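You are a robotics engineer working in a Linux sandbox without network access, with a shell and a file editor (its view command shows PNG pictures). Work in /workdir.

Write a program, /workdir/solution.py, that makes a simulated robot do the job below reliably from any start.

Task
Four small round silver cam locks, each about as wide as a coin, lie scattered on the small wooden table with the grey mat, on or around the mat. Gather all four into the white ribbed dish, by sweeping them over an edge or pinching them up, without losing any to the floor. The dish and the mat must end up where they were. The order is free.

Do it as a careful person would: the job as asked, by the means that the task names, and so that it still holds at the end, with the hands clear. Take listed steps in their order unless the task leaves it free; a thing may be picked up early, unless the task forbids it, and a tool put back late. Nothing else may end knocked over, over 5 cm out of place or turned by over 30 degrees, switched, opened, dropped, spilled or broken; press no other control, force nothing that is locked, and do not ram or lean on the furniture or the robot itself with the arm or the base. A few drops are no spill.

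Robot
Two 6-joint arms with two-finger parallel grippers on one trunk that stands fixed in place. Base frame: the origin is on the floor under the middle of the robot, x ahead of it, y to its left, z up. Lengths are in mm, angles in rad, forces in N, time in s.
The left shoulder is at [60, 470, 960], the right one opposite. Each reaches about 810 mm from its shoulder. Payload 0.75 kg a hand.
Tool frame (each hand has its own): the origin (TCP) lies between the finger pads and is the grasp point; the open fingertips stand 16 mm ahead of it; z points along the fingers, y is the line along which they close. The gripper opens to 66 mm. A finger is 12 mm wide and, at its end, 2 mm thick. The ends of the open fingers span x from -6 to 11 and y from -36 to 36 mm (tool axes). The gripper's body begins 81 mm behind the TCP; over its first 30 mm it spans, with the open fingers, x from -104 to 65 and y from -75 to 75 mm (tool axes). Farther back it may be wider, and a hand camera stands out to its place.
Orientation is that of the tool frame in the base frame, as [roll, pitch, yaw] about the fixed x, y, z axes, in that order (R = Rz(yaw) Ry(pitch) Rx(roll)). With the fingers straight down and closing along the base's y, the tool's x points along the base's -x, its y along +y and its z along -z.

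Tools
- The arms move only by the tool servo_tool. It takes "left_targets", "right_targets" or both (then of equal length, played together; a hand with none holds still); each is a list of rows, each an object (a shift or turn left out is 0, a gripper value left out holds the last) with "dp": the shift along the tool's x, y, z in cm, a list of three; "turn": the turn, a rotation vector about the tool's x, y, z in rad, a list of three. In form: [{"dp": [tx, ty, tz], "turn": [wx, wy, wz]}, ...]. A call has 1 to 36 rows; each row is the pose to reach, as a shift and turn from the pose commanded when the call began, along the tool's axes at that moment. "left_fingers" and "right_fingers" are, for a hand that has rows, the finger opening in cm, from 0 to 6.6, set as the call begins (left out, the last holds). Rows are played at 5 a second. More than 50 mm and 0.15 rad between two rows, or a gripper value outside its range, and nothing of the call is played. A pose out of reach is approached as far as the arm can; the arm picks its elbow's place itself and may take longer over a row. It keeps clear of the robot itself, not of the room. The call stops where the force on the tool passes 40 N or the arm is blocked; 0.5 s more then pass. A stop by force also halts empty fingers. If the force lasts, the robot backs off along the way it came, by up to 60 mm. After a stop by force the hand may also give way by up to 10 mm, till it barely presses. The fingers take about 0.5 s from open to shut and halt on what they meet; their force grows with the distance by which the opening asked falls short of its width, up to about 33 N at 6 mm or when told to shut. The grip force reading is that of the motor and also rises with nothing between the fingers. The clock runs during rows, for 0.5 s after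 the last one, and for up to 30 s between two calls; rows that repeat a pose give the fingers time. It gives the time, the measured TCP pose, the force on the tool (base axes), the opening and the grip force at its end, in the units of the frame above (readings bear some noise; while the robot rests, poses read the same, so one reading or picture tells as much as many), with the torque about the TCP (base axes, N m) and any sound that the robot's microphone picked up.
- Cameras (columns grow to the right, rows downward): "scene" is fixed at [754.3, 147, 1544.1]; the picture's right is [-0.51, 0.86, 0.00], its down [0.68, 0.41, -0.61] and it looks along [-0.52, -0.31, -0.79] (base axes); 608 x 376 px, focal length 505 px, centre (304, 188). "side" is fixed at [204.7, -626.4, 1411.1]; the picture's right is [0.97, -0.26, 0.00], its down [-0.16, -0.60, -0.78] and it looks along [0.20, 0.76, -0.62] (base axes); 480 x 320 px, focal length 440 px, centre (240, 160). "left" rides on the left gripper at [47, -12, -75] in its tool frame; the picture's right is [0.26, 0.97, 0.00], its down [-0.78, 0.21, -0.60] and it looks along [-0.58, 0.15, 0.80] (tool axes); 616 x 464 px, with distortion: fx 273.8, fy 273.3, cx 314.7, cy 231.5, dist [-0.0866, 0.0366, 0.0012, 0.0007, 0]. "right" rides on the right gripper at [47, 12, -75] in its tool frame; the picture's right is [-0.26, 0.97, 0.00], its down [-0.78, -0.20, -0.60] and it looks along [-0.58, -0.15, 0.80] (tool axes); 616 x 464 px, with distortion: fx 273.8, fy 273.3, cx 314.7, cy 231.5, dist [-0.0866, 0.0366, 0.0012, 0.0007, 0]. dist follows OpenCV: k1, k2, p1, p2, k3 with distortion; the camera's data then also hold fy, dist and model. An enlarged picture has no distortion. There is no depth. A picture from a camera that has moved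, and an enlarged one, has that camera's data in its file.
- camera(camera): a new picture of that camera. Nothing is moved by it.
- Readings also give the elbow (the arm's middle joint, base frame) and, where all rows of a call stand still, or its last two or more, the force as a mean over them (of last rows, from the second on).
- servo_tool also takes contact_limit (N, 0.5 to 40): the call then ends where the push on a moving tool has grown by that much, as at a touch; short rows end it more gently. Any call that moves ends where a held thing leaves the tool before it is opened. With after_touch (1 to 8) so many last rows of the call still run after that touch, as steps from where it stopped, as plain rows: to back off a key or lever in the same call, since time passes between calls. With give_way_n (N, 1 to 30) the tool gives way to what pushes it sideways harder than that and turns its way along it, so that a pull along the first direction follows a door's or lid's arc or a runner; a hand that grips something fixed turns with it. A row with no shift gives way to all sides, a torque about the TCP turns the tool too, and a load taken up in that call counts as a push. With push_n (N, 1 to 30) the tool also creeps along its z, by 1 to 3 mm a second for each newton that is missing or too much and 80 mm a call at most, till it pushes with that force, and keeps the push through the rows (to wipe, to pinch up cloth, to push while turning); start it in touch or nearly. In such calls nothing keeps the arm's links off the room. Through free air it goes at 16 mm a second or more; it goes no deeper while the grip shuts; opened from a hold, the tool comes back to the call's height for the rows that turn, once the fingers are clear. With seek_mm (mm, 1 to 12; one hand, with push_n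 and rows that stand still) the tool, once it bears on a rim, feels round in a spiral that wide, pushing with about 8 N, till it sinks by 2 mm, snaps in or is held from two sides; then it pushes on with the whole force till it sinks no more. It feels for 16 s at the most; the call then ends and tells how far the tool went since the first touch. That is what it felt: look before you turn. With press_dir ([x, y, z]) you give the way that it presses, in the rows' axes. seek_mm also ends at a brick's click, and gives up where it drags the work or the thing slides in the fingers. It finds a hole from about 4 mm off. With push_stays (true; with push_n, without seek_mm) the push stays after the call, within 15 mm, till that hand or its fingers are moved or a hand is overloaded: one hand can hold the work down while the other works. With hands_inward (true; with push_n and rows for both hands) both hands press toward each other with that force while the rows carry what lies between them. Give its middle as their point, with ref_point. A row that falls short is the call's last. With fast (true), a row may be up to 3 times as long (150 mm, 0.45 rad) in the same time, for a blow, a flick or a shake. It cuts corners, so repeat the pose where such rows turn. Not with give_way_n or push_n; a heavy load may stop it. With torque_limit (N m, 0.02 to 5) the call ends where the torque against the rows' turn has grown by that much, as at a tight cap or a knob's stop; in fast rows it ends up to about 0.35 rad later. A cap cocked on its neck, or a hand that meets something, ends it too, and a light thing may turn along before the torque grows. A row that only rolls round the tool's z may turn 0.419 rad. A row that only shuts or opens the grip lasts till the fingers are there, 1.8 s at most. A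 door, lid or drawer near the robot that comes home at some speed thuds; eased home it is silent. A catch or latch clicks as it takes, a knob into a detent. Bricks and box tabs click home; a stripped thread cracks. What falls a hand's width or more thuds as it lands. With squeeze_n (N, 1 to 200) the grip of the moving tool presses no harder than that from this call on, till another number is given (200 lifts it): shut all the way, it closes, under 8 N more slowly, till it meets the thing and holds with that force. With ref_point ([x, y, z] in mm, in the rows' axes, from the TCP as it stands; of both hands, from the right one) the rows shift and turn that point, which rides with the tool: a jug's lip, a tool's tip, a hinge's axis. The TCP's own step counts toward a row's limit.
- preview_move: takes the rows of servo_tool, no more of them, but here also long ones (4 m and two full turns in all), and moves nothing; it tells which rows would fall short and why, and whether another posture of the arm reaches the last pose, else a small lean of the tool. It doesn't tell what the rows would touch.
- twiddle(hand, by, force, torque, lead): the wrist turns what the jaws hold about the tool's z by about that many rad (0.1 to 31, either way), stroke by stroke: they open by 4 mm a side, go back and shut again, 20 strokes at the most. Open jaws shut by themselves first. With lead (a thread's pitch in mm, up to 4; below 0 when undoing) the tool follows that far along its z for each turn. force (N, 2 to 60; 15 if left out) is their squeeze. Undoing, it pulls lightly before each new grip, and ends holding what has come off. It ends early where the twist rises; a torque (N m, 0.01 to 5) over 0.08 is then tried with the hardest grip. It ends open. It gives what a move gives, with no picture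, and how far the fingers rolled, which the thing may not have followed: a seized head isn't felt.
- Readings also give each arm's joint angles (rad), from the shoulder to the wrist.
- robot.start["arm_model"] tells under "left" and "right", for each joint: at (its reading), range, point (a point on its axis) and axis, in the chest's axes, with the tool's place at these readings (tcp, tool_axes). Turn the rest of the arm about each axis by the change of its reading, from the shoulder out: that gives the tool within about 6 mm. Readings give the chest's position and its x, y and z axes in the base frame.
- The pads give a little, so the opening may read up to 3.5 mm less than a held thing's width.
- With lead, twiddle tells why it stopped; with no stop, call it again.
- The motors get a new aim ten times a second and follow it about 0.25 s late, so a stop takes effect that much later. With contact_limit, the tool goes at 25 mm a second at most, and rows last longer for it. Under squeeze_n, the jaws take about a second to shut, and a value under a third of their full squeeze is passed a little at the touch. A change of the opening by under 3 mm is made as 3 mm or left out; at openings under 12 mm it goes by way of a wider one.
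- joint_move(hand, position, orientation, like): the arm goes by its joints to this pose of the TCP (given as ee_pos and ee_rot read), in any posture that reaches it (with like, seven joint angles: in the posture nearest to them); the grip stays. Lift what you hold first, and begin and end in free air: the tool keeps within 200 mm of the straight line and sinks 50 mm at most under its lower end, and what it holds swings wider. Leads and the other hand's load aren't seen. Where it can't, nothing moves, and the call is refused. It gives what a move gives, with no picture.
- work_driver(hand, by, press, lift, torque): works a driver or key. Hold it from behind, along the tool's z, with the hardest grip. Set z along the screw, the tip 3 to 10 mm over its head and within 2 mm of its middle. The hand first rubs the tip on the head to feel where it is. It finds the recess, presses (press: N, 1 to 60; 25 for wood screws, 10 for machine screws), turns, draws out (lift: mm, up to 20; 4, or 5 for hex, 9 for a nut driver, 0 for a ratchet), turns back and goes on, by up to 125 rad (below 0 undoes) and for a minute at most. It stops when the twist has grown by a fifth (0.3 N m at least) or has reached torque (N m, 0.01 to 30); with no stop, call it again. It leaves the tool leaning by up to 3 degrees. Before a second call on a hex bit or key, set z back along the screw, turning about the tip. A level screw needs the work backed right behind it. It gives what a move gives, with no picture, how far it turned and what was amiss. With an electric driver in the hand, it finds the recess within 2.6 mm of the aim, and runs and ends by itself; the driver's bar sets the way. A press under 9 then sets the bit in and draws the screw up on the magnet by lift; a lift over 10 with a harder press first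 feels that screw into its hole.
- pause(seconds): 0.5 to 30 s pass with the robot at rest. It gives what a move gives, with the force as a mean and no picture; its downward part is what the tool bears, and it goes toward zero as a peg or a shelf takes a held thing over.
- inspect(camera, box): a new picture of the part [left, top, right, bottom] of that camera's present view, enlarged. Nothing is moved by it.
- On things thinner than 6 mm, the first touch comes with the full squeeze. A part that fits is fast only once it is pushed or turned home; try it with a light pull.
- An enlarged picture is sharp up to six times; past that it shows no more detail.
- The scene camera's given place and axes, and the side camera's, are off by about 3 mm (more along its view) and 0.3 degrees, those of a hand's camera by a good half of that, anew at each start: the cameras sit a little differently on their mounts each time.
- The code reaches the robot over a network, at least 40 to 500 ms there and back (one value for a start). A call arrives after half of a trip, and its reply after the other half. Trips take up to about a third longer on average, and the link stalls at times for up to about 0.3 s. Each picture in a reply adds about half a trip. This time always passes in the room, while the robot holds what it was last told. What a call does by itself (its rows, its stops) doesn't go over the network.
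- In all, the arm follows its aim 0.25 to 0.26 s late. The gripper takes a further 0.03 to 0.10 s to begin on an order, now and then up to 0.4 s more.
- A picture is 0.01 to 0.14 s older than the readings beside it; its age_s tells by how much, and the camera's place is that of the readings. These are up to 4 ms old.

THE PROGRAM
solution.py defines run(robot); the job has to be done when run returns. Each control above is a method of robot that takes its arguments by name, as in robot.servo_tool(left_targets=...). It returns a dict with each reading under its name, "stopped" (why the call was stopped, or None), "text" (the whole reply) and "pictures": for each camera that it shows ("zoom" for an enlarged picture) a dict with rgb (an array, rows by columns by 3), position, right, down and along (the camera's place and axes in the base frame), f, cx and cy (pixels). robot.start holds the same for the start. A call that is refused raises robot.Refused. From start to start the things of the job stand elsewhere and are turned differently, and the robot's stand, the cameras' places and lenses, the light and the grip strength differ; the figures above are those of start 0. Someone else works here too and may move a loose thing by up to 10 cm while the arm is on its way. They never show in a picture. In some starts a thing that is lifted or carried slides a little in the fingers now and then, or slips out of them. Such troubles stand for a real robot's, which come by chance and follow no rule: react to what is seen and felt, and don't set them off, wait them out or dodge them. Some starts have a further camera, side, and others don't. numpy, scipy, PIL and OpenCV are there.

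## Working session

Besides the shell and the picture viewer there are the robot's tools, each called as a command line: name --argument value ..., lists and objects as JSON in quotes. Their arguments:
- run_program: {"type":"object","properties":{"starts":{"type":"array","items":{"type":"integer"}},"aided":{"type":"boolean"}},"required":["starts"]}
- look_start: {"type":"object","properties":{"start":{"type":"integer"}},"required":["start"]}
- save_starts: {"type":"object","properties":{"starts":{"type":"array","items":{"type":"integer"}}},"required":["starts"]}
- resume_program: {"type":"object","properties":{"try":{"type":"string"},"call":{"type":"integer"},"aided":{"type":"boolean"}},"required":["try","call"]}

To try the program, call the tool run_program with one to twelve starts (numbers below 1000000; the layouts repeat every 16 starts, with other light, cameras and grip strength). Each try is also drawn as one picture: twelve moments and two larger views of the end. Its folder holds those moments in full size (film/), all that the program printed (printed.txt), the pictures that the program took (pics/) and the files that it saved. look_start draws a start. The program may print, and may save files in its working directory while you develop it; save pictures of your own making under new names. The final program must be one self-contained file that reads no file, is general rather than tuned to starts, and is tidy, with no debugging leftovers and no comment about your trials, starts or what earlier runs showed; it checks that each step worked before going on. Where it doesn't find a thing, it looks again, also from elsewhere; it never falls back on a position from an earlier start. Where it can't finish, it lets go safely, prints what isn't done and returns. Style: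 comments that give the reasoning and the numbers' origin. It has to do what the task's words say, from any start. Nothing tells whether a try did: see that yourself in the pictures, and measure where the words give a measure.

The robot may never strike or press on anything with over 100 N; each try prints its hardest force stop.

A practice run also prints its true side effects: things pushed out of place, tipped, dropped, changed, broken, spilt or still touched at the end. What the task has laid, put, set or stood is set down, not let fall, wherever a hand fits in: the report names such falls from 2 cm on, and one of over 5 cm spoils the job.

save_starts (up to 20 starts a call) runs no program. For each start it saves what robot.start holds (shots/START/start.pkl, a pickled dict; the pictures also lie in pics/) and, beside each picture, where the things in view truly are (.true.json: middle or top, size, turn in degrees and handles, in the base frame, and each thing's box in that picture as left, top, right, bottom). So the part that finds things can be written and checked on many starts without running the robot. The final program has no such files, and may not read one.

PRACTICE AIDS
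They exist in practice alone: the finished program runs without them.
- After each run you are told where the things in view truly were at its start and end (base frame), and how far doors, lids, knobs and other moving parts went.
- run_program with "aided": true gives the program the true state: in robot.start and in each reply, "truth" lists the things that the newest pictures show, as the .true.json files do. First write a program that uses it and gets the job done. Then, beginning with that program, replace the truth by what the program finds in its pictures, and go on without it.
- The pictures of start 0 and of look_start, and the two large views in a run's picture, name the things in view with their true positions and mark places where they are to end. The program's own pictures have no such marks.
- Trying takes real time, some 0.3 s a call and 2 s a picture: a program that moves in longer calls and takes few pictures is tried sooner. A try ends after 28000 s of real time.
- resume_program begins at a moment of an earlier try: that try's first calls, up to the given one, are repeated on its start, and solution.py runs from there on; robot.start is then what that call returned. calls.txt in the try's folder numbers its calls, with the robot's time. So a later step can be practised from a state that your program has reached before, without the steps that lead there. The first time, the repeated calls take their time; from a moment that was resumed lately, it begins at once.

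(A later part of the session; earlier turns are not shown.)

```bash
cd /workdir && cat src/e_plan.py dbg.py rs.py
```

```text
# ---------------------------------------------------------------------------------------- planning

TIP_Z, TIP_REAR, TIP_FRONT = 16.0, 9.5, -0.5  # a fingertip's edge in tool axes; +x is the camera's side
PINCH_OPENING = 32.0                  # leaves 8 mm to each side of a lock
RELEASE_OPENING = 20.0                # just frees it, so that the fingers stay slim inside the dish
EASY_STRETCH, MOST_STRETCH = 555.0, 584.0     # nearer to straight, friction reads as a push of 40 N
CARRY = 14.0                          # a carried lock passes this high over things, so that a slip is a short fall
IMPOSSIBLE = 1000.0                   # costs are roughly in mm of lost room

Held = namedtuple("Held", "middle axis up")   # a lock in the fingers and the way that was up, in tool axes


def hand_hull(opening):
    """Points on the gripper's outside, in tool axes, from its outlines in the pictures."""
    points = []
    for back in np.arange(0, 80, 4.0):
        front, rear = max(TIP_FRONT - 0.37 * back, -27), min(TIP_REAR + 0.29 * back, 29)
        outer = opening / 2 + min(2 + 0.40 * back, 27)
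        points += [(x, side * y, TIP_Z - back) for x in (front, rear) for side in (-1, 1)
                   for y in (opening / 2, (opening / 2 + outer) / 2, outer)]
    rail = [(x, y, -73) for x in (-25, 25) for y in range(-77, 78, 11)]
    camera = [(x, y, z) for x, z in ((45, -68), (65, -70), (65, -82), (65, -95)) for y in (-24, -8, 8, 24)]
    bracket = [(x, y, -98) for x in (-65, -90, -115) for y in (-22, 0, 22)]
    return np.array(points + rail + camera + bracket, float)


def laden_hull(held):
    """The same with a lock between the fingers."""
    ring = LOCK_RADIUS * level(np.arange(8) * np.pi / 4)
    lean = Rotation.align_vectors([held.axis], [UP])[0]
    lock = lean.apply(np.vstack([ring - UP * LOCK_HEIGHT / 2, ring + UP * LOCK_HEIGHT / 2]))
    return np.vstack([hand_hull(RELEASE_OPENING), held.middle + lock])


def headroom(points, dish, locks, margin, hollow=False):
    """How far a set of points (last two axes) could sink before it meets the dish or a lock.

    The things are grown sideways by margin, with steep flanks. Only a hollow dish may be entered.
    """
    def flank(gap):
        return 5 * np.maximum(gap - margin, 0)
    r = apart(points, dish)
    ground = dish[2] + RIM_TUBE - flank(np.maximum(r - RIM_RADIUS - RIM_TUBE, DISH_INSIDE - r if hollow else 0))
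    for lock in locks:
        ground = np.maximum(ground, lock[2] + LOCK_HEIGHT / 2 - flank(apart(points, lock) - LOCK_RADIUS))
    return (points[..., 2] - ground).min(-1)


def strain(arm, tcp, axes):
    """Cost of a posture: a nearly straight elbow or wrist is hard to steer, and the wrist ends at 2.2."""
    stretch, bend = arm.posture(tcp, axes)
    return ((np.maximum(stretch - EASY_STRETCH, 0) / 8) ** 2
            + IMPOSSIBLE * ((stretch > MOST_STRETCH) | (bend < 0.35) | (bend > 2.0)))


def pinch_tcp(middle, axes):
    """The TCP that puts the fingertips' edges across a lock, with their lowest corner at its foot."""
    lean = -axes[..., 2, 0, None]
    across = 4.5 - 2.5 * lean         # leaning, the pad crosses the lock's side nearer to its front
    edge = middle + UP * ((TIP_REAR - across) * lean - LOCK_HEIGHT / 2 + 0.5)
    return edge - across * axes[..., 0] - TIP_Z * axes[..., 2]


def plan_pinch(arm, lock, dish, others, failed):
    """The best tool axes for pinching a lock, and their cost: easy to reach, and with room.

    The hand leans about as it will have to over the dish, so that the lock travels upright.
    Closing directions that have failed at this place are avoided.
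    """
    lean = np.arcsin(np.clip((apart(arm.shoulder, dish) - EASY_STRETCH) / WRIST_TO_TCP, 0, 0.65))
    ways = np.radians([(swing, tilt) for swing in range(-120, 121, 10) for tilt in range(10, 53, 3)])
    axes = np.array([attitude(arm.bearing(lock.middle) + swing, tilt) for swing, tilt in ways])
    tcp = pinch_tcp(lock.middle, axes)
    hull = tcp[:, None] + hand_hull(PINCH_OPENING) @ axes.transpose(0, 2, 1)
    cost = strain(arm, tcp, axes) + 4 * abs(ways[:, 0]) + 25 * (ways[:, 1] - lean) ** 2
    cost += 0.5 * np.clip(14 - headroom(hull, dish, others, 10), 0, 30)
    cost += 10 * np.maximum(5 - headroom(hull, dish, others, 4), 0)
    cost += 30 * abs((axes[..., 1] @ lock.axis) * (level(arm.bearing(lock.middle) + ways[:, 0]) @ lock.axis))  # not aslant
    for place, closing in failed:
        cost += 15 * (apart(place, lock.middle) < 12) * (axes[..., 1] @ closing) ** 8
    return axes[cost.argmin()], cost.min()


def plan_release(arm, held, dish, inside):
    """Where to open in the dish, as (TCP, tool axes, cost): on the floor, or as low as there is room.

    Places near the wall are preferred, as they leave room for the other locks.
    """
    spots = level_grid(dish - DISH_DEPTH * UP, 28, 4).reshape(-1, 3)
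    spots = spots[apart(spots, dish) < 28]
    crowding = 0.25 * np.maximum(20 - apart(spots, dish), 0) * (len(inside) < LOCKS - 1)
    crowding += sum(0.5 * np.maximum(2 * LOCK_RADIUS + 2 - apart(spots, lock), 0) for lock in inside)
    hull, best = laden_hull(held) - held.middle, (None, None, IMPOSSIBLE)
    for swing, tilt, bank in np.radians([(s, t, b) for s in (-25, 0, 25) for t in range(-10, 51, 5) for b in (-12, 0, 12)]):
        axes = attitude(arm.bearing(dish) + swing, tilt, bank)
        shape = hull @ axes.T
        middles = spots - UP * shape[:, 2].min()
        cost = crowding + strain(arm, middles - axes @ held.middle + 25 * UP, axes)
        cost += 12 * np.arccos(np.clip((axes @ held.up)[2], -1, 1)) ** 2       # so that it stays standing
        if cost.min() < best[2]:
            points = middles[:, None] + shape[shape[:, 2] < 60]
            drop, wary = (np.maximum(-headroom(points, dish, inside, margin, True), 0) for margin in (3, 6))
            cost += drop + 0.4 * wary
            at = cost.argmin()
            if cost[at] < best[2]:
                best = (middles[at] - axes @ held.middle + drop[at] * UP, axes, cost[at])
    return best


def plan_carry(hull, start, end, dish, locks):
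    """Poses from a pinch to over the dish, each as low as what lies near it allows."""
    poses = [start] + straight(start, end, 10)
    places, heights = np.array([tcp for tcp, _ in poses]), []
    for tcp, axes in poses:
        points = tcp + hull @ axes.T
        over_mat = points[:, 2].min() - (dish[2] - RIM_HEIGHT + MAT_THICKNESS)
        heights.append(tcp[2] + CARRY - min(over_mat, headroom(points, dish, locks, 14)))
    heights = (np.array(heights) - 1.2 * apart(places[:, None], places)).max(1)      # ramps, not steps
    poses = [(at_height(tcp, z), axes) for (tcp, axes), z in zip(poses, heights)]
    return straight(start, poses[0], max(8, abs(heights[0] - start[0][2]) / 4.9)) + poses[1:]


def plan_look(arm, point, distance):
    """A pose that shows a point from as steeply above as the reach allows, clear of the fingers.

    The hand is rolled so that its camera is in front, where it gets farthest over the table.
    """
    sight = arm.mount["position"] + distance * np.array([-np.sin(0.2), 0, np.cos(0.2)])
    roll = Rotation.from_rotvec(2.6 * np.sign(arm.shoulder[1]) * UP).as_matrix()
    for tilt in np.radians(range(10, 56, 3)):
        axes = attitude(arm.bearing(point), tilt) @ roll
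        tcp = point - axes @ sight
        if arm.posture(tcp, axes)[0] < EASY_STRETCH + 10:
            return tcp, axes
    raise Interrupted(f"the {arm.side} arm can't look that far")


# ---- practice wrapper
import pickle
np.set_printoptions(suppress=True, linewidth=200, precision=1)
LOG = []
def note(*a):
    print("   #", *[("%.2f" % x if isinstance(x, float) else str(x).replace("array", "").replace("np.float64", "")) for x in a]); LOG.append(("note", a, None))
class Spy:
    def __init__(s, robot):
        s.robot, s.start, s.Refused = robot, robot.start, robot.Refused; LOG.append(("start", None, robot.start)); s.n = 0
    def __getattr__(s, name):
        def call(**k):
            r = getattr(s.robot, name)(**k); s.n += 1
            LOG.append((name, {a: b for a, b in k.items() if "targets" not in a}, r))
            if "truth" in r and name == "inspect" and k["camera"] in ("left", "right"):
                t = sorted({(*o["centre"], o["tilt"]) for o in r["truth"] if o["name"] == "cam lock"})
                if t != getattr(Spy, "last", None): print("      truth", t); Spy.last = t
            odd = [l for l in r["text"].split("\n") if not l.startswith(("left_", "right_", "clock", "chest", "stops so far", "left joints", "right joints"))]
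            if name in ("servo_tool", "joint_move") and (odd or r.get("stopped")): print("TEXT", odd, r.get("stopped"))
            return r
        return call
_follow = Arm.follow
ARMS = {}
def follow(self, poses, *a, **k):
    tcp, axes = poses[-1]; ARMS[self.side] = self
    try:
        _follow(self, poses, *a, **k)
    finally:
        r = [e[2] for e in LOG if e[2] and 'left_force' in e[2]][-1]; d = level(self.bearing(self.tcp)); B = np.array([d, np.cross(UP, d), UP])
        print("[%d] t%.1f %s to" % (self.robot.n, r["clock"], self.side[0]), np.round(tcp), "miss rtz", B @ (self.tcp - tcp), "rot %.1f" % np.degrees(np.linalg.norm(turn_between(axes, self.axes))),
              "q4 %.2f" % self.angles[2], "F", np.round(B @ r[self.side + "_force"]), "w", self.width, "lead", np.round((self.command - self.angles) * 1e3).astype(int))
Arm.follow = follow
_run = run
def run(robot):
    try:
        _run(Spy(robot))
    finally:
        for a in ARMS.values(): print("LEADS", a.side, np.round(a.lead * 1e3).astype(int).tolist())
        pickle.dump(LOG, open("log.pkl", "wb"))
# run summary: rs.py dirs
import sys,re,ast,numpy as np
for d in sys.argv[1:]:
    T=open(d+'/printed.txt').read().split('\n'); print('==',d)
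    last=None
    for l in T:
        if l.startswith('      truth'): continue
        if l.startswith('[') or l.startswith('LEADS') or not l: continue
        if l.startswith('   # '):
            w=l.split()
            if w[1]=='chosen': print('   ',l[5:].strip()[:60],end='')
            elif w[1]=='miss': print(' m',l[10:].strip(),end='')
            elif w[1]=='rim': print(' rim',w[2],'tilt',w[-1],end='')
            elif w[1]=='release': print(' drop',w[-1])
            elif w[1]=='lock' and float(w[2])<0.7: print(' weak',w[2],end='')
            continue
        print('  !',l[:200])
```

```bash
cd /workdir && cat src/f_job.py
```

```text
# --------------------------------------------------------------------------------------------- job

MOST_ROUNDS = 16                      # four locks, and room for some that are moved or slip
TRAVEL = 30.0                         # empty fingertips travel this high over the rim
TILE = 180.0                          # a part of the table that one enlarged picture shows well enough


class Job:
    def __init__(self, robot):
        self.robot = robot
        self.arms = [Arm(robot, side) for side in ("left", "right")]
        self.fixed = [name for name in ("scene", "side") if name in robot.start["pictures"]]
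        self.dish = self.table = None
        self.locks = []               # seen on the table
        self.inside = []              # seen in the dish, from its middle
        self.released = []            # where locks were let go, from the dish's middle
        self.failed = []              # (place, closing direction) of pinches that came to nothing

    # Looking

    def picture(self, camera):
        return self.robot.camera(camera=camera)["pictures"][camera]

    @contextmanager
    def hand_over(self, point, distance):
        """Hold the nearer hand's camera over a point for a while."""
        arm = min(self.arms, key=lambda arm: apart(arm.shoulder, point))
        arm.move(*plan_look(arm, point, distance), 25, tune=False, fingers=66)
        yield arm
        arm.park()

    def locate_dish(self, pic):
        """Update the dish's place from a picture; False if that doesn't show it."""
        if self.dish is None:       # anywhere that the arms could work, at any table's height
            dish = find_dish(pic, np.array([500.0, 0, 0]), 400, np.arange(660, 1000, 30))
        else:
            dish = find_dish(pic, self.dish, 140, [self.dish[2]])
        note("dish", dish.share, dish.centre)
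        if dish.share > 0.55:
            self.dish = dish.centre if self.dish is None else at_height(dish.centre, self.dish[2])
        return dish.share > 0.55

    def search_dish(self):
        """Look for the dish with the hands' cameras, from high above the space that the arms reach."""
        for y in (-100, 100, -300, 300):
            with self.hand_over(np.array([520.0, y, 800]), 340) as arm:
                pic = self.picture(arm.side)
            if self.locate_dish(pic):
                return True
        return False

    def count_inside(self, zoom):
        """Add the locks that a camera shows in the dish."""
        pic = zoom(self.dish - 15 * UP, 62)
        dish = find_dish(pic, self.dish, 30, [self.dish[2]])
        if dish.share > 0.4:
            floor = dish.centre - dish.lean.apply((DISH_DEPTH - LOCK_HEIGHT / 2) * UP)
            locks = find_locks(pic, floor, DISH_INSIDE, lambda places: apart(places, floor) < DISH_INSIDE - 3)
            seen = [dish.lean.inv().apply(along_sight(pic, lock.middle, floor[2]) - dish.centre) for lock in locks]
            self.inside += [place for place in seen if all(apart(place, other) > 10 for other in self.inside)]
            note("inside", dish.share, [(place.round(), round(lock.match, 2)) for place, lock in zip(seen, locks)])

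    def look_into_dish(self):
        with self.hand_over(self.dish - 15 * UP, 200) as arm:
            self.count_inside(arm.zoom)

    def scan(self, zoom, tile, slack):
        """Add the locks that a camera shows on one tile, or up to slack mm beyond the table's outline."""
        def wanted(places):
            rim, behind = (along_sight(pic, places, z) for z in (self.dish[2], tile[2]))
            free = [apart(places, self.dish) > RIM_RADIUS + 5, apart(rim, self.dish) > RIM_RADIUS + 2]
            free += [apart(places, lock.middle) > 22 for lock in self.locks]
            return np.all(free, 0) & (self.table.within(behind) > 3 - slack)

        centre = tile + (MAT_THICKNESS + LOCK_HEIGHT / 2 - 1) * UP
        pic = zoom(centre, 0.73 * TILE)
        for lock in find_locks(pic, centre, TILE / 2 + 8, wanted, 0.42):
            middle = along_sight(pic, lock.middle, centre[2])
            if lock.match < SURE:
                lock = fit_lock(zoom(middle, 20), middle, 6)
            if lock.match > LIKELY:
                self.locks.append(lock._replace(middle=middle))

    def survey(self):
        """Find the dish, the locks in it and those on the table; False if there is no dish."""
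        views = [self.picture(name) for name in self.fixed]
        zooms = [partial(enlarge, self.robot, name, view) for name, view in zip(self.fixed, views)]
        if not (any(map(self.locate_dish, views)) or self.search_dish()):
            return False
        self.table = self.table or Table(self.dish)
        for view in views:
            self.table.extend(view)
        self.locks, self.inside = [], []
        self.count_inside(zooms[0])
        if len(self.inside) < len(self.released):       # the wall hides a strip of the floor
            self.look_into_dish()
        for zoom in zooms:
            for tile in self.table.tiles(TILE):
                found = sum(lock.match > SURE for lock in self.locks)
                if found + len(self.inside) < LOCKS or (not found and zoom is zooms[0]):    # the table must show clear
                    self.scan(zoom, tile, 0)
        note("locks", [(lock.middle.round(), round(lock.match, 2)) for lock in self.locks])
        return True

    def search_table(self):
        """Go over the table with the hands' cameras, for a lock that the fixed cameras don't show."""
        if len(self.released) <= len(self.inside) < LOCKS:
            self.look_into_dish()
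        done = []
        while len(self.inside) < LOCKS and not self.choose():
            tiles = [tile for tile in self.table.tiles(TILE) if all(apart(tile, other) > TILE / 3 for other in done)]
            if not tiles:
                return None
            done.append(tiles[0])
            with self.hand_over(tiles[0], 330) as arm:
                self.table.extend(self.picture(arm.side))
                self.scan(arm.zoom, tiles[0], 25)
        return self.choose()

    def track(self, arm, lock):
        """Measure a lock anew from near by."""
        seen = fit_lock(arm.zoom(lock.middle, 21), lock.middle, 10)
        note("lock", seen.match, seen.middle, seen.middle - lock.middle, seen.axis)
        if seen.match < LIKELY or abs(seen.middle[2] - lock.middle[2]) > 12:
            raise Interrupted("the lock is no longer in its place")
        return seen

    # Handling

    def choose(self):
        """The easiest pinch of all, as (arm, lock, tool axes), or None."""
        best, least = None, IMPOSSIBLE / 4
        for lock in self.locks:
            tries = sum(apart(place, lock.middle) < 12 for place, _ in self.failed)
            others = [other.middle for other in self.locks if other is not lock]
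            for arm in self.arms if tries < (4 if lock.match > SURE else 2) else []:
                axes, cost = plan_pinch(arm, lock, self.dish, others, self.failed)
                # From far away the fingers must lean and can't go deep into the dish.
                distance = apart(arm.shoulder, self.dish)
                cost += 0.35 * max(distance - 620, 0) + IMPOSSIBLE * (distance > 745) + 200 * max(SURE - lock.match, 0)
                if cost < least:
                    best, least = (arm, lock, axes), cost
        return best

    def approach(self, arm, lock, axes):
        """Hover over a lock and plan the pinch by the hand's own picture; returns the lock and the axes."""
        def hover():
            # A little behind the lock, or a leaning hand's camera would look past it.
            tcp = pinch_tcp(lock.middle, axes) - 40 * axes[:, 2] * (1, 1, 0)
            rise = self.dish[2] + TRAVEL - lock.middle[2] + LOCK_HEIGHT / 2
            arm.move(tcp + rise * UP, axes, 22, fingers=PINCH_OPENING)

        hover()
        seen = [other for other in find_locks(arm.zoom(lock.middle, 45), lock.middle, 35)
                if abs(other.middle[2] - lock.middle[2]) < 22 and apart(other.middle, self.dish) > RIM_RADIUS]
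        if not seen:
            raise Interrupted("the lock is not where it was seen")
        seen.sort(key=lambda other: apart(other.middle, lock.middle))
        note("lock", seen[0].match, seen[0].middle, seen[0].middle - lock.middle, seen[0].axis)
        others = [other for other in self.locks if apart(other.middle, lock.middle) > 25]
        self.locks, lock = others + seen[1:], seen[0]
        axes, cost = plan_pinch(arm, lock, self.dish, [other.middle for other in self.locks], self.failed)
        if cost > IMPOSSIBLE / 4:
            raise Interrupted("there is no room to pinch the lock")
        if np.linalg.norm(turn_between(arm.axes, axes)) > 0.12:
            hover()
        return lock, axes

    def pinch(self, arm, lock, axes):
        """Take a lock between the fingertips; returns how it sits there."""
        arm.move(pinch_tcp(lock.middle, axes) + 26 * UP, axes, 10)
        lock = self.track(arm, lock)
        for _ in range(3):
            arm.settle(pinch_tcp(lock.middle, axes) + 13 * UP, axes)
            arm.lower(pinch_tcp(lock.middle, axes), axes)
            lock = self.track(arm, lock)
            miss = (arm.tcp - pinch_tcp(lock.middle, axes)) @ np.array([np.cross(axes[:, 1], UP), axes[:, 1], UP]).T
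            note("miss", miss)
            if abs(miss[0]) < 2.5 and abs(miss[1]) < 5 and miss[2] < 3.5:       # a pad is 10 mm wide
                break
        held = Held((lock.middle - arm.tcp) @ arm.axes * (1, 0, 1), lock.axis @ arm.axes, UP @ arm.axes)
        arm.grip(0, squeeze_n=20)
        if not EMPTY < arm.width < OVERFULL:
            raise Interrupted("the fingers didn't close on one lock")
        return held

    def deliver(self, arm, held):
        """Carry the held lock over the rim and down into the dish; returns its place from the dish's middle."""
        hull = laden_hull(held)
        inside = self.inside + (self.released if len(self.inside) < len(self.released) else [])
        tcp, axes, cost = plan_release(arm, held, self.dish, [self.dish + lock for lock in inside])
        if tcp is None:
            raise Interrupted("the dish is out of reach")
        arm.follow(plan_carry(hull, (arm.tcp, arm.axes), (tcp, axes), self.dish, [lock.middle for lock in self.locks]))
        dish = find_dish(arm.zoom(self.dish - 15 * UP, 65), self.dish, 20, [self.dish[2]])
        centre = arm.tcp + dish.lean.inv().apply(dish.centre - arm.tcp)
        note("rim", dish.share, centre, cost, np.degrees(dish.lean.as_rotvec()), np.degrees(np.arcsin(-axes[2, 0])))
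        if dish.share < 0.35 or np.linalg.norm(centre - self.dish) > 25:
            any(self.locate_dish(self.picture(name)) for name in [arm.side] + self.fixed)
            raise Interrupted("the dish is not where it was seen")
        tcp = tcp + centre - self.dish
        arm.settle(at_height(tcp, max(tcp[2] + 12, arm.tcp[2] - CARRY + 4)), axes)
        if arm.tcp[2] > tcp[2] + 17:
            arm.settle(tcp + 12 * UP, axes)
        arm.lower(tcp, axes)
        if arm.width < EMPTY:
            raise Interrupted("the lock has slipped out")
        note("release", arm.tcp + arm.axes @ held.middle - centre, (arm.tcp + hull @ arm.axes.T)[:, 2].min() - centre[2] + DISH_DEPTH)
        return at_height(arm.tcp + arm.axes @ held.middle - centre, LOCK_HEIGHT / 2 - DISH_DEPTH)

    def rise(self, arm):
        """Straight up until the fingertips are well over the rim; the way up is always free."""
        if self.dish is not None and arm.tcp[2] < self.dish[2] + TRAVEL:
            arm.insist(at_height(arm.tcp, self.dish[2] + TRAVEL + TIP_Z + 5), arm.axes, 8)

    def gather(self, arm, lock, axes):
        """One lock from the table into the dish. The fingers are empty afterwards."""
        note("chosen", arm.side, lock.middle, np.degrees(np.arcsin(-axes[2, 0])))
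        try:
            held = self.pinch(arm, *self.approach(arm, lock, axes))
        except Interrupted:
            self.failed.append((lock.middle, arm.axes[:, 1]))
            arm.grip(PINCH_OPENING)
            raise
        taken_at, axes = arm.tcp, arm.axes
        for _ in range(3):
            try:
                self.released.append(self.deliver(arm, held))
                return arm.grip(max(RELEASE_OPENING, arm.width + 6))
            except Interrupted as why:
                print(why)
            if not arm.holds():
                return None
        self.failed.append((lock.middle, axes[:, 1]))
        self.rise(arm)
        arm.insist(at_height(taken_at, arm.tcp[2]), axes, 12)
        arm.insist(taken_at, axes, 6)
        return arm.grip(PINCH_OPENING)

    def withdraw(self):
        for arm in self.arms:
            self.rise(arm)
            arm.park()

    def work(self):
        """Each round takes a new look, so that locks which were moved or have slipped are found again."""
        for _ in range(MOST_ROUNDS):
            try:
                self.withdraw()
                choice = self.survey() and (self.choose() or self.search_table())
                if not choice:
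                    break
                self.gather(*choice)
            except Interrupted as why:
                print(why)
        with suppress(Interrupted):
            self.withdraw()
        print(f"{len(self.inside)} of {LOCKS} cam locks are in the dish.")


def run(robot):
    Job(robot).work()
```

```bash
cd /workdir && python rs.py runs/011_start*; ls runs | tail -20; df -h /workdir | tail -1
```

```text
== runs/011_start0
    chosen right [416.5 -11.1 789.9] 10.00 m [ 2.5  1.9 -0.1] rim 0.46 tilt 20.00 drop 0.73
    chosen right [456.9 -71.4 789.9] 10.00 m [0.5 2.3 0.3] rim 0.71 tilt -5.00 drop 0.40
    chosen right [548.  -71.2 789.9] 22.00 m [-0.8  2.2  0.7] rim 0.71 tilt -5.00 drop -2.33
    chosen right [506.1 -11.1 789.9] 22.00 m [ 1.8 -1.2 -1.2] rim 0.54 tilt -5.00 drop 8.35
  ! 4 of 4 cam locks are in the dish.
== runs/011_start10
    chosen right [487.9 -25.9 796. ] 19.00  ! the lock is not where it was seen
    chosen right [447.7  34.  796. ] 22.00 m [-1.2 -0.3  0.3] rim 0.69 tilt 20.00 drop 0.29
    chosen right [485.1  43.1 796. ] 31.00 m [ 1.1 -0.3  0.1] rim 0.78 tilt 10.00 drop 1.35
    chosen right [539.2  34.1 796. ] 40.00 m [0.2 1.5 0.4] rim 0.70 tilt 5.00 drop 0.75
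    chosen right [579.6 -25.9 796. ] 37.00 m [ 1.  -0.3 -0.4] rim 0.71 tilt 15.00 drop 5.70
  ! 4 of 4 cam locks are in the dish.
== runs/011_start11
    chosen right [493.7 -54.6 790.8] 13.00 m [-0.2 -0.8  0.4] rim 0.78 tilt 15.00 drop 0.69
    chosen right [454.    5.9 790.8] 19.00 m [-1.5 -1.7 -3.1] rim 0.59 tilt -5.00 drop 0.39
    chosen right [544.1   5.4 790.8] 34.00 m [ 0.3  0.1 -1.1] rim 0.62 tilt 20.00 drop 7.79
    chosen right [583.8 -54.5 790.8] 34.00 m [-0.1 -2.2  0.3] rim 0.37 tilt 0.00 drop 3.80
  ! 4 of 4 cam locks are in the dish.
== runs/011_start12
    chosen right [502.4  20.6 792.5] 28.00 weak 0.09  ! the lock is no longer in its place
    chosen right [462.7  80.6 792.5] 37.00 m [ 0.4 -2.2 -0.2] rim 0.56 tilt 20.00 drop 1.93
    chosen right [502.9 117.2 792.5] 49.00 m [ 0.7 -0.4  0.9] rim 0.58 tilt 20.00 drop 1.07
    chosen right [552.5  80.7 792.5] 49.00 m [ 0.7 -0.  -1.4] rim 0.70 tilt 10.00 drop 3.77
    chosen right [592.7  20.4 792.5] 46.00 m [ 1.  -1.  -0.6] rim 0.68 tilt 25.00 drop 6.54
  ! 4 of 4 cam locks are in the dish.
== runs/011_start13
    chosen right [502.4  24.5 790.1] 31.00 m [-0.4  2.  -0.1] rim 0.50 tilt 20.00 drop -2.45
    chosen right [462.   85.3 790.1] 37.00 m [-0.   2.6 -2.1] rim 0.56 tilt 20.00 drop -0.36
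    chosen right [552.5  85.4 790.1] 52.00 m [ 2.2  1.7 -0.8] rim 0.74 tilt 10.00 drop 1.03
    chosen right [592.6  25.2 790.1] 49.00 m [0.6 0.3 0.1] rim 0.65 tilt 15.00 drop 4.78
  ! 4 of 4 cam locks are in the dish.
== runs/011_start14
    chosen right [472.7 -69.9 790.8] 10.00  ! the lock is not where it was seen
    chosen right [432.6  -9.9 790.8] 10.00 m [ 0.5 -0.6  1.5] rim 0.53 tilt 20.00 drop 0.89
    chosen right [459.8  10.7 790.8] 19.00 m [-0.9 -1.6  2. ] rim 0.78 tilt 5.00 drop 1.44
    chosen right [563.  -70.  790.8] 25.00 m [-0.5 -1.2 -0.6] rim 0.67 tilt 0.00 drop 0.71
    chosen right [523.  -10.1 790.8] 28.00 m [ 0.4 -0.5 -0.2] rim 0.66 tilt -5.00 drop 5.74
  ! 4 of 4 cam locks are in the dish.
== runs/011_start15
    chosen left [637.1 114.5 790.7] 40.00 m [ 1.2 -1.3  0.1] rim 0.59 tilt 45.00 drop 16.12
    chosen left [597.2 174.  790.7] 34.00 m [4.9 0.1 0.7] m [-0.7  0.7  0.5] rim 0.61 tilt 45.00 drop 17.33
    chosen left [546.7 113.8 790.7] 34.00 m [-1.6 -0.5  2.4] rim 0.57 tilt 45.00 drop 17.76
    chosen left [506.3 174.3 790.7] 28.00 m [ 2.9 -0.7  0.4] m [-1.1  1.   0.3] rim 0.66 tilt 40.00 drop 20.09
  ! 4 of 4 cam locks are in the dish.
== runs/011_start2
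    chosen right [415.   -5.7 793.9] 10.00 m [ 0.   1.1 -0.4] rim 0.64 tilt 20.00 drop -0.62
    chosen right [459.6 -69.5 793.9] 10.00 m [-0.3 -1.8 -0. ] rim 0.71 tilt -10.00 drop -0.46
    chosen right [546.8 -64.9 793.9] 22.00 m [ 1.9 -0.  -2.8] rim 0.53 tilt 15.00 drop 5.06
    chosen right [507.6  -4.4 793.9] 25.00 m [-0.1  0.9  0.6] rim 0.51 tilt 20.00 drop 8.41
  ! 4 of 4 cam locks are in the dish.
== runs/011_start4
    chosen right [427.7 -12.6 789.4] 10.00 m [ 0.2  0.4 -1.7] rim 0.58 tilt 20.00 drop 0.93
    chosen right [468.3 -73.  789.4] 10.00 m [ 0.2  0.8 -1.9] rim 0.71 tilt -5.00 drop -0.68
    chosen right [561.6 -73.9 789.4] 22.00 m [-1.3  0.  -2.2] rim 0.48 tilt 25.00 drop 7.35
    chosen right [520.5 -13.7 789.4] 25.00 m [-0.5  0.8 -0.1] rim 0.65 tilt -10.00 drop 5.46
  ! 4 of 4 cam locks are in the dish.
== runs/011_start6
    chosen right [486.3 -23.5 791.5] 19.00 m [ 8.1 -2.4  2.4] m [ 2.8 -1.6 -0.8] m [-6.4  1.3  2.4] rim 0.67 tilt 15.00 drop -2.30
    chosen right [446.   37.1 791.5] 22.00 m [ 0.8 -3.1  1.7] rim 0.45 tilt 10.00 drop 1.27
    chosen right [536.4  36.9 791.5] 40.00 weak 0.08  ! the lock is no longer in its place
    chosen right [463.9  66.6 791.5] 31.00 m [-0.4 -5.4  0.3] m [ 0.8  1.4 -1.1] rim 0.67 tilt 0.00 drop 4.02
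    chosen right [576.6 -22.9 791.5] 37.00 m [-4.2 -2.4  3.7] m [6.8 0.9 1.3] m [-0.4 -0.6  2.7] rim 0.55 tilt 0.00 drop 1.63
  ! 4 of 4 cam locks are in the dish.
== runs/011_start7
    chosen right [521.  -23.2 791. ] 25.00 m [-3.7 -0.1  1.4] m [ 2.9 -0.  -2.1] m [ 0.7 -0.3  1. ] rim 0.60 tilt 20.00 drop 0.21
    chosen right [480.5  36.7 791. ] 28.00 m [ 0.5 -1.9  1.7] rim 0.67 tilt 20.00 drop -0.48
    chosen right [570.8  38.  791. ] 46.00 m [ 5.2 -1.1 -2.9] m [-5.1  2.4  0.9] m [-0.5 -0.5 -1. ] rim 0.70 tilt 15.00 drop 4.30
    chosen right [611.2 -22.1 791. ] 46.00 m [-0.2 -1.2  0.3] rim 0.71 tilt 15.00 drop 5.90
  ! 4 of 4 cam locks are in the dish.
== runs/011_start9
    chosen right [410.4 -20.2 785.3] 10.00 m [-0.2  1.  -0.7] rim 0.49 tilt 20.00 drop 0.13
    chosen right [450.6 -80.5 785.3] 10.00 m [-0.6  0.5 -0.1] rim 0.62 tilt -10.00 drop -0.10
    chosen right [540.6 -81.  785.3] 19.00 m [-4.2  1.8  3.3] m [ 6.4 -1.8  0.3] m [1.1 0.4 0.4] rim 0.52 tilt 20.00 drop 4.40
    chosen right [500.5 -20.6 785.3] 22.00 m [ 0.1 -0.  -0. ] rim 0.74 tilt 0.00 drop 6.99
  ! 4 of 4 cam locks are in the dish.
008_start37
008_start44
009_start3
009_start5
009_start7
009_start8
010_start3
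010_start8
011_start0
011_start10
011_start11
011_start12
011_start13
011_start14
011_start15
011_start2
011_start4
011_start6
011_start7
011_start9
/dev/vda        252G  3.2G   78G   4% /
```

```bash
cd /workdir && ls runs/011_start6 runs/011_start6/film | head -40; cat runs/011_start6/printed.txt | cut -c1-220
```

```text
runs/011_start6:
calls.txt
film
film.png
log.pkl
pics
printed.txt
solution.py

runs/011_start6/film:
00_0s.png
01_17s.png
02_36s.png
03_50s.png
04_68s.png
05_87s.png
06_104s.png
07_127s.png
08_158s.png
09_175s.png
10_211s.png
11_232s.png
[1] t3.2 l to [ 250.  235. 1050.] miss rtz [-2.1 -0.3 11.5] rot 2.6 q4 1.91 F [15. -2.  7.] w 66.1 lead [  2 -13   3  -4   0   5]
[3] t7.6 r to [ 250. -235. 1050.] miss rtz [-3.8  0.9 13.2] rot 2.9 q4 1.92 F [10.  1.  5.] w 66.1 lead [-4 -3  0  1  0 -6]
   # dish 0.96 [ 507.3 -144.2  822.5]
   # inside 0.95 []
   # locks [(([486., -24., 792.]), (0.93)), (([446.,  37., 792.]), (0.96)), (([537.,  37., 792.]), (0.89)), (([577., -23., 792.]), (0.91))]
   # chosen right [486.3 -23.5 791.5] 19.00
[10] t17.4 r to [476. -34. 871.] miss rtz [-1.2 -1.8 -1.9] rot 0.3 q4 1.09 F [-23.   1.  -1.] w 32.0 lead [  0  -6 -18  -3   3   7]
      truth [(448.0, 40.0, 794.0, 0), (488.0, -20.0, 794.0, 0), (538.0, 40.0, 794.0, 0), (578.0, -20.0, 794.0, 0)]
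   # lock 0.89 [493.6 -15.4 784.3] [ 7.3  8.1 -7.2] [0.  0.1 1. ]
[12] t21.0 r to [492. -17. 823.] miss rtz [ 0.5 -0.4 -0.1] rot 0.4 q4 0.95 F [-24.  -1.   4.] w 32.0 lead [  1  -5 -18   3  -2  -4]
   # lock 0.81 [491.8 -10.8 783.2] [-1.8  4.6 -1.1] [-0.  0.  1.]
[14] t23.2 r to [491. -12. 809.] miss rtz [ 0.5  0.1 -0.5] rot 0.2 q4 0.93 F [-23.  -1.   4.] w 32.0 lead [  2  -7 -17   2  -1  -1]
[15] t25.3 r to [491. -12. 796.] miss rtz [1.  0.3 8.1] rot 0.6 q4 0.95 F [ 7.  0. 13.] w 31.9 lead [ 2  9 -2 -4 -3  0]
[16] t27.2 r to [491. -12. 793.] miss rtz [ 4.2  0.4 11.3] rot 1.3 q4 0.94 F [-23.  -1.  11.] w 31.9 lead [ -1   8 -11   5  -2  -8]
   # lock 0.98 [487.  -11.6 789.1] [-4.7 -0.8  5.9] [-0.1  0.1  1. ]
   # miss [ 8.1 -2.4  2.4]
[18] t29.4 r to [486. -13. 815.] miss rtz [-0.2 -1.5 -1. ] rot 0.5 q4 0.96 F [26. -0. -5.] w 32.0 lead [  3 -53   7   3  -1   5]
[19] t31.5 r to [486. -13. 802.] miss rtz [-1.1 -0.2  2.3] rot 0.2 q4 0.98 F [-6. -1.  9.] w 31.9 lead [ 3  0  2  0 -9  3]
   # lock 0.88 [483.3 -13.5 792.2] [-3.8 -1.9  3.1] [-0.   0.1  1. ]
   # miss [ 2.8 -1.6 -0.8]
[21] t33.7 r to [482. -15. 818.] miss rtz [-0.8 -0.6 -0.8] rot 0.3 q4 1.00 F [26. -1. -6.] w 32.0 lead [  2 -52   4   1  -1   0]
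[22] t35.8 r to [482. -15. 805.] miss rtz [-2.1  0.6 -0.4] rot 0.5 q4 1.01 F [-8. -1.  7.] w 32.0 lead [  0  -4   0   7 -10  -3]
   # lock 0.90 [486.7 -10.9 789.4] [ 3.4  2.6 -2.8] [-0.1  0.1  1. ]
   # miss [-6.4  1.3  2.4]
[25] t43.2 r to [ 512. -134.  862.] miss rtz [ 0.4 -0.2  2.2] rot 0.4 q4 1.25 F [22. -0. -4.] w 13.5 lead [  1 -47   1  -2   4   4]
      truth [(448.0, 40.0, 794.0, 0), (517.0, -134.0, 859.0, 6), (538.0, 40.0, 794.0, 0), (578.0, -20.0, 794.0, 0)]
   # rim 0.67 [ 505.2 -133.7  817.1] 0.57 [-5.9 -4.9  0. ] 15.00
[27] t45.3 r to [ 510. -124.  854.] miss rtz [ 1.3 -0.   0.7] rot 0.2 q4 1.22 F [-20.   1.   1.] w 13.5 lead [  3  -8 -12  -2  -3   1]
[28] t48.2 r to [ 510. -124.  816.] miss rtz [-0.5 -0.1  0.2] rot 0.3 q4 1.26 F [ 4. -1.  5.] w 13.5 lead [ 2 -7  3  3 -7 -4]
[29] t50.2 r to [ 510. -124.  804.] miss rtz [-0.4  1.  -2.2] rot 0.3 q4 1.26 F [ 4. -1.  4.] w 13.5 lead [  0 -12   5   5  -6  -2]
   # release [  7.1  16.5 -31.3] -2.30
[31] t55.1 r to [ 509. -122.  874.] miss rtz [ 0.4 -0.1  1.7] rot 0.4 q4 1.19 F [-1.  2. -8.] w 20.5 lead [  0 -47 -11  -5   0   9]
[32] t59.2 r to [ 250. -235. 1050.] miss rtz [-3.4  0.7  6.9] rot 1.5 q4 1.92 F [11. -1.  3.] w 20.5 lead [  1 -20  -3  -3   5   1]
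   # dish 0.95 [ 508.8 -144.3  823.3]
   # inside 0.94 [(([  7.,  16., -30.]), (0.83))]
   # locks [(([536.,  37., 792.]), (0.94)), (([446.,  37., 792.]), (0.95)), (([577., -23., 792.]), (0.9))]
   # chosen right [446.   37.1 791.5] 22.00
[39] t68.4 r to [435.  23. 871.] miss rtz [-1.7 -1.3 -0.3] rot 0.2 q4 1.04 F [-25.  -1.  -1.] w 32.6 lead [  4  -2 -24   1   5   0]
      truth [(448.0, 40.0, 794.0, 0), (516.0, -124.0, 794.0, 0), (538.0, 40.0, 794.0, 0), (578.0, -20.0, 794.0, 0)]
   # lock 0.96 [452.6  45.4 787.8] [ 6.6  8.3 -3.7] [-0.1  0.1  1. ]
[41] t72.0 r to [450.  42. 827.] miss rtz [2.3 1.5 0.7] rot 0.5 q4 0.95 F [-7.  0.  4.] w 32.6 lead [  1  -9 -10   2  -4   2]
   # lock 0.82 [445.6  46.6 789.5] [-7.   1.2  1.7] [-0.1 -0.   1. ]
[43] t74.2 r to [443.  44. 816.] miss rtz [-2.   0.9 -2.7] rot 0.4 q4 1.01 F [28. -1. -4.] w 32.6 lead [  2 -48  -7  -4  -1   7]
[44] t75.7 r to [443.  44. 816.] miss rtz [-1.2  0.9 -0.7] rot 0.3 q4 1.00 F [-5. -1. -8.] w 32.6 lead [  0 -47 -19   0   4  -2]
[45] t77.8 r to [443.  44. 803.] miss rtz [1.1 0.7 2. ] rot 0.2 q4 0.99 F [-22.  -0.   5.] w 32.6 lead [ -1  -9  -8   4 -13  -6]
   # lock 0.90 [442.7  49.1 789.9] [-2.9  2.5  0.4] [-0.1  0.2  1. ]
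   # miss [ 0.8 -3.1  1.7]
[48] t87.3 r to [ 517. -153.  862.] miss rtz [0.2 0.8 1. ] rot 0.3 q4 1.04 F [-18.  -2.  -0.] w 13.5 lead [  0  -5 -17  -5   4   4]
      truth [(512.0, -160.0, 846.0, 19), (516.0, -124.0, 794.0, 0), (538.0, 40.0, 794.0, 0), (578.0, -20.0, 794.0, 0)]
   # rim 0.45 [ 518.2 -134.7  824.1] 3.98 [-3.4  4.7  0. ] 10.00
[50] t89.6 r to [ 527. -144.  853.] miss rtz [-0.2 -0.7  0.3] rot 0.2 q4 0.94 F [-26.  -3.  -1.] w 13.5 lead [  3  -3 -21  -4   7  -2]
[51] t92.3 r to [ 527. -144.  823.] miss rtz [ 0.2 -0.1 -0.7] rot 0.4 q4 0.97 F [ 5. -0.  5.] w 13.5 lead [ 3 -9  4 -7 -7  2]
[52] t94.2 r to [ 527. -144.  811.] miss rtz [ 0.2 -0.7  1.3] rot 0.3 q4 0.98 F [-2. -1.  8.] w 13.5 lead [  3  -8   7  -2 -12   6]
   # release [  8.6 -12.5 -26.1] 1.27
[54] t99.1 r to [ 527. -144.  874.] miss rtz [1.1 0.7 1.9] rot 0.3 q4 0.90 F [-3. -1. -7.] w 19.4 lead [  1 -50 -11   0   2  -4]
[55] t103.1 r to [ 250. -235. 1050.] miss rtz [-3.4  2.1  7.2] rot 1.3 q4 1.92 F [11. -0.  4.] w 19.4 lead [ -5 -21  -1   3   5 -10]
   # dish 0.97 [ 511.1 -148.3  823.4]
   # inside 0.95 [(([ 10.,  -7., -30.]), (0.76)), (([  7.,  17., -30.]), (0.83))]
   # locks [(([536.,  37., 792.]), (0.92)), (([577., -23., 792.]), (0.91))]
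   # chosen right [536.4  36.9 791.5] 40.00
[62] t112.8 r to [513.  12. 871.] miss rtz [1.4 0.2 1.5] rot 0.3 q4 1.15 F [-20.   1.   3.] w 31.5 lead [ -1  -9 -11   1  -8  -1]
      truth [(519.0, -127.0, 794.0, 0), (521.0, -150.0, 794.0, 0), (538.0, 40.0, 794.0, 0), (578.0, -20.0, 794.0, 0)]
   # lock 0.91 [529.5  47.8 792.5] [-6.9 10.9  1. ] [-0.   0.1  1. ]
[64] t116.7 r to [524.  42. 831.] miss rtz [-1.5  0.8 -0.8] rot 0.1 q4 0.96 F [-25.  -0.   2.] w 31.5 lead [  1  -4 -25   6  10  -5]
      truth [(466.0, 70.0, 794.0, 0), (519.0, -127.0, 794.0, 0), (521.0, -150.0, 794.0, 0), (578.0, -20.0, 794.0, 0)]
   # lock 0.08 [532.1  47.3 798.7] [ 2.5 -0.6  6.2] [ 1. -0. -0.]
the lock is no longer in its place
[67] t121.2 r to [522.  42. 874.] miss rtz [ 1.2  0.6 -0.7] rot 0.2 q4 0.91 F [-2. -0. -8.] w 31.5 lead [  0 -57  -6   7  -1  -7]
[68] t126.0 r to [ 250. -235. 1050.] miss rtz [-3.5  1.3  8.8] rot 1.2 q4 1.91 F [11. -2.  5.] w 31.5 lead [ -1 -22   5   2   0  -5]
   # dish 0.97 [ 511.  -148.3  823.2]
   # inside 0.94 [(([ 10.,  -7., -30.]), (0.76)), (([  7.,  17., -30.]), (0.83))]
   # locks [(([577., -23., 792.]), (0.91)), (([464.,  67., 792.]), (0.89))]
   # chosen right [463.9  66.6 791.5] 31.00
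[77] t136.2 r to [448.  46. 872.] miss rtz [2.6 0.9 2. ] rot 0.7 q4 1.06 F [-22.  -1.   1.] w 31.5 lead [ -1  -8 -14   9  -2  -7]
   # lock 0.99 [466.3  77.  788.4] [ 2.4 10.4 -3.1] [-0.1  0.1  1. ]
[79] t140.0 r to [463.  72. 827.] miss rtz [ 0.4 -1.1  0.7] rot 0.1 q4 0.94 F [-13.  -1.   3.] w 31.5 lead [  3  -7 -14   3  -6   0]
   # lock 0.87 [458.4  76.3 792.3] [-7.9 -0.6  3.9] [-0.  0.  1.]
[81] t142.2 r to [455.  71. 818.] miss rtz [-0.7 -1.1 -3. ] rot 0.2 q4 0.99 F [29. -0. -6.] w 31.5 lead [  4 -52  -1  -6  -3   6]
[82] t144.1 r to [455.  71. 805.] miss rtz [-0.3 -0.2 -0.8] rot 0.1 q4 1.00 F [ 5. -1.  6.] w 31.7 lead [ 2 -8 -1 -1 -2  0]
   # lock 0.86 [454.3  79.5 791.1] [-4.1  3.2 -1.1] [-0.1  0.1  1. ]
   # miss [-0.4 -5.4  0.3]
[84] t146.3 r to [451.  74. 817.] miss rtz [-0.2 -0.7 -1.2] rot 0.6 q4 0.98 F [-3. -1. -8.] w 31.5 lead [  4 -57  -2  -1  -9   3]
[85] t148.2 r to [451.  74. 804.] miss rtz [1.3 1.5 0.7] rot 0.3 q4 0.98 F [11. -1.  7.] w 31.5 lead [  0 -10   9   9  -8  -9]
   # lock 0.86 [454.4  79.9 793. ] [0.1 0.4 1.9] [-0.1  0.1  1. ]
   # miss [ 0.8  1.4 -1.1]
[88] t157.7 r to [ 506. -143.  861.] miss rtz [-2.1  1.4 -2.6] rot 0.2 q4 1.12 F [-23.   2.  -1.] w 13.7 lead [ -3  -4 -23   2   7   5]
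      truth [(504.0, -140.0, 851.0, 39), (519.0, -127.0, 794.0, 0), (521.0, -150.0, 794.0, 0), (578.0, -20.0, 794.0, 0)]
   # rim 0.67 [ 508.6 -139.3  815.2] 11.32 [-5.7 -5.1  0. ] 0.00
[90] t159.8 r to [ 503. -134.  848.] miss rtz [ 0.3  0.  -1. ] rot 0.2 q4 1.09 F [-20.   0.   1.] w 13.7 lead [  4  -8 -14  -3  -4   7]
[91] t162.5 r to [ 503. -134.  815.] miss rtz [-0.7  0.9  0.2] rot 0.3 q4 1.13 F [ 5. -0.  6.] w 13.7 lead [ 2 -5 -2  4 -4  0]
[92] t164.6 r to [ 503. -134.  803.] miss rtz [-0.9  0.8  2.1] rot 0.2 q4 1.14 F [-8.  0.  8.] w 13.7 lead [ -3  -1  -2   5 -10  -1]
   # release [ -9.2   8.1 -22.9] 4.02
[94] t169.8 r to [ 503. -134.  874.] miss rtz [0.6 0.1 5. ] rot 0.5 q4 1.06 F [-2.  0. -9.] w 19.6 lead [ -2 -45 -17  -1   5   5]
[95] t173.7 r to [ 250. -235. 1050.] miss rtz [-2.9 -0.7 10.2] rot 2.0 q4 1.91 F [12. -1.  4.] w 19.6 lead [  8 -21  -1  -6   5   0]
   # dish 0.96 [ 511.1 -148.3  823.2]
   # inside 0.94 [(([ 10.,  -7., -30.]), (0.68)), (([-12.,  11., -30.]), (0.79)), (([  9.,  17., -30.]), (0.79))]
   # locks [(([577., -23., 792.]), (0.92))]
   # chosen right [576.6 -22.9 791.5] 37.00
[102] t183.0 r to [547. -34. 872.] miss rtz [-1.8 -0.7 -1.8] rot 0.5 q4 1.08 F [-24.  -2.   0.] w 31.7 lead [  0  -4 -22  -2   2   1]
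      truth [(499.0, -132.0, 794.0, 0), (521.0, -150.0, 794.0, 0), (521.0, -126.0, 794.0, 0), (578.0, -20.0, 794.0, 0)]
   # lock 0.99 [578.2  -6.5 795.9] [ 1.7 16.4  4.4] [0.  0.1 1. ]
[104] t185.9 r to [550. -24. 871.] miss rtz [-0.6  1.3  3.8] rot 0.6 q4 1.15 F [22.  3. -5.] w 31.7 lead [ -5 -44 -12  19   2 -21]
[105] t188.1 r to [571. -11. 835.] miss rtz [-0.2  1.1 -1.9] rot 0.2 q4 0.96 F [-27.  -0.   2.] w 31.7 lead [ -5  -6 -23  17   8 -22]
   # lock 1.06 [573.6  -5.1 793.4] [-4.6  1.4 -2.6] [-0.1  0.1  1. ]
[107] t190.4 r to [567.  -9. 819.] miss rtz [ 0.5  0.6 -0.1] rot 0.3 q4 0.98 F [2. 0. 4.] w 31.7 lead [  3 -10   3  -7 -10   3]
[108] t192.5 r to [567.  -9. 806.] miss rtz [0.7 1.1 2. ] rot 0.1 q4 0.98 F [ 4. -0.  6.] w 31.7 lead [  2  -7   4 -12 -12  10]
   # lock 0.97 [575.7   0.5 791.7] [ 2.1  5.6 -1.7] [-0.1  0.1  1. ]
   # miss [-4.2 -2.4  3.7]
[110] t194.8 r to [569.  -4. 818.] miss rtz [0.7 0.4 0.6] rot 0.4 q4 0.93 F [-27.  -1.   3.] w 31.7 lead [  3 -11 -12   3  -2  -2]
[111] t196.8 r to [569.  -4. 805.] miss rtz [ 1.4 -0.4  3.8] rot 0.6 q4 0.94 F [ 5. -1.  6.] w 31.7 lead [ 3 -4 -4  0  1 -1]
[112] t198.5 r to [569.  -4. 802.] miss rtz [1.7 0.7 6.6] rot 0.4 q4 0.93 F [-14.  -2.   6.] w 31.7 lead [  2  -2 -10   3  -3  -3]
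   # lock 1.01 [571.1  -2.2 794.2] [-4.6 -2.7  2.5] [-0.1  0.1  1. ]
   # miss [6.8 0.9 1.3]
[114] t200.7 r to [564.  -6. 820.] miss rtz [-1.8 -0.5 -3.6] rot 0.3 q4 0.99 F [28.  1. -7.] w 31.7 lead [  4 -49 -11  -7   7   5]
[115] t202.6 r to [564.  -6. 807.] miss rtz [-0.2  0.1  2.5] rot 0.2 q4 0.98 F [-22.  -2.   6.] w 31.7 lead [  2  -5 -16  -3 -12  -1]
   # lock 1.03 [570.9  -1.5 794. ] [-0.2  0.7 -0.2] [-0.1  0.1  1. ]
   # miss [-0.4 -0.6  2.7]
[118] t211.3 r to [ 506. -154.  866.] miss rtz [0.2 0.4 3.1] rot 0.5 q4 1.01 F [-25.   1.  -3.] w 13.3 lead [ -3  -3 -17   0   5  -5]
      truth [(499.0, -158.0, 855.0, 39), (499.0, -132.0, 794.0, 0), (521.0, -150.0, 794.0, 0), (521.0, -126.0, 794.0, 0)]
   # rim 0.55 [ 511.9 -139.6  819.2] 10.51 [-5.6 -5.3  0. ] 0.00
[120] t213.4 r to [ 507. -146.  859.] miss rtz [-1.1 -1.2 -0.2] rot 0.2 q4 0.98 F [-23.  -0.  -1.] w 13.3 lead [  4  -3 -23  -3   6   4]
[121] t216.1 r to [ 507. -146.  824.] miss rtz [ 0.7  0.7 -2.8] rot 0.2 q4 1.02 F [ 8. -0.  4.] w 13.3 lead [ 1 -9 -7  7  1 -1]
[122] t218.0 r to [ 507. -146.  812.] miss rtz [-0.1  0.8 -0.3] rot 0.3 q4 1.02 F [-11.   0.   3.] w 13.3 lead [ -3 -10  -2   2  -8  -4]
   # release [ -8.7  -7.4 -25.2] 1.63
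[124] t222.7 r to [ 507. -145.  874.] miss rtz [1.1 0.3 1.5] rot 0.3 q4 0.93 F [-2.  0. -8.] w 20.3 lead [ -2 -50 -13   0   2  -1]
[125] t226.6 r to [ 250. -235. 1050.] miss rtz [-1.9  1.2  8.2] rot 1.9 q4 1.91 F [11. -2.  3.] w 20.3 lead [ -1 -20  -9  -2  12   1]
   # dish 0.96 [ 511.2 -148.2  823.3]
   # inside 0.94 [(([-15.,  -8., -30.]), (0.81)), (([-12.,  11., -30.]), (0.8)), (([ 10.,  -7., -30.]), (0.63)), (([  9.,  17., -30.]), (0.81))]
   # locks []
4 of 4 cam locks are in the dish.
LEADS left [[-2, -50, -14, -4, -8, -4], [2, -5, 3, 4, 4, 4]]
LEADS right [[-3, -49, -20, -4, -2, -6], [4, -7, -7, 6, 6, 4]]
```

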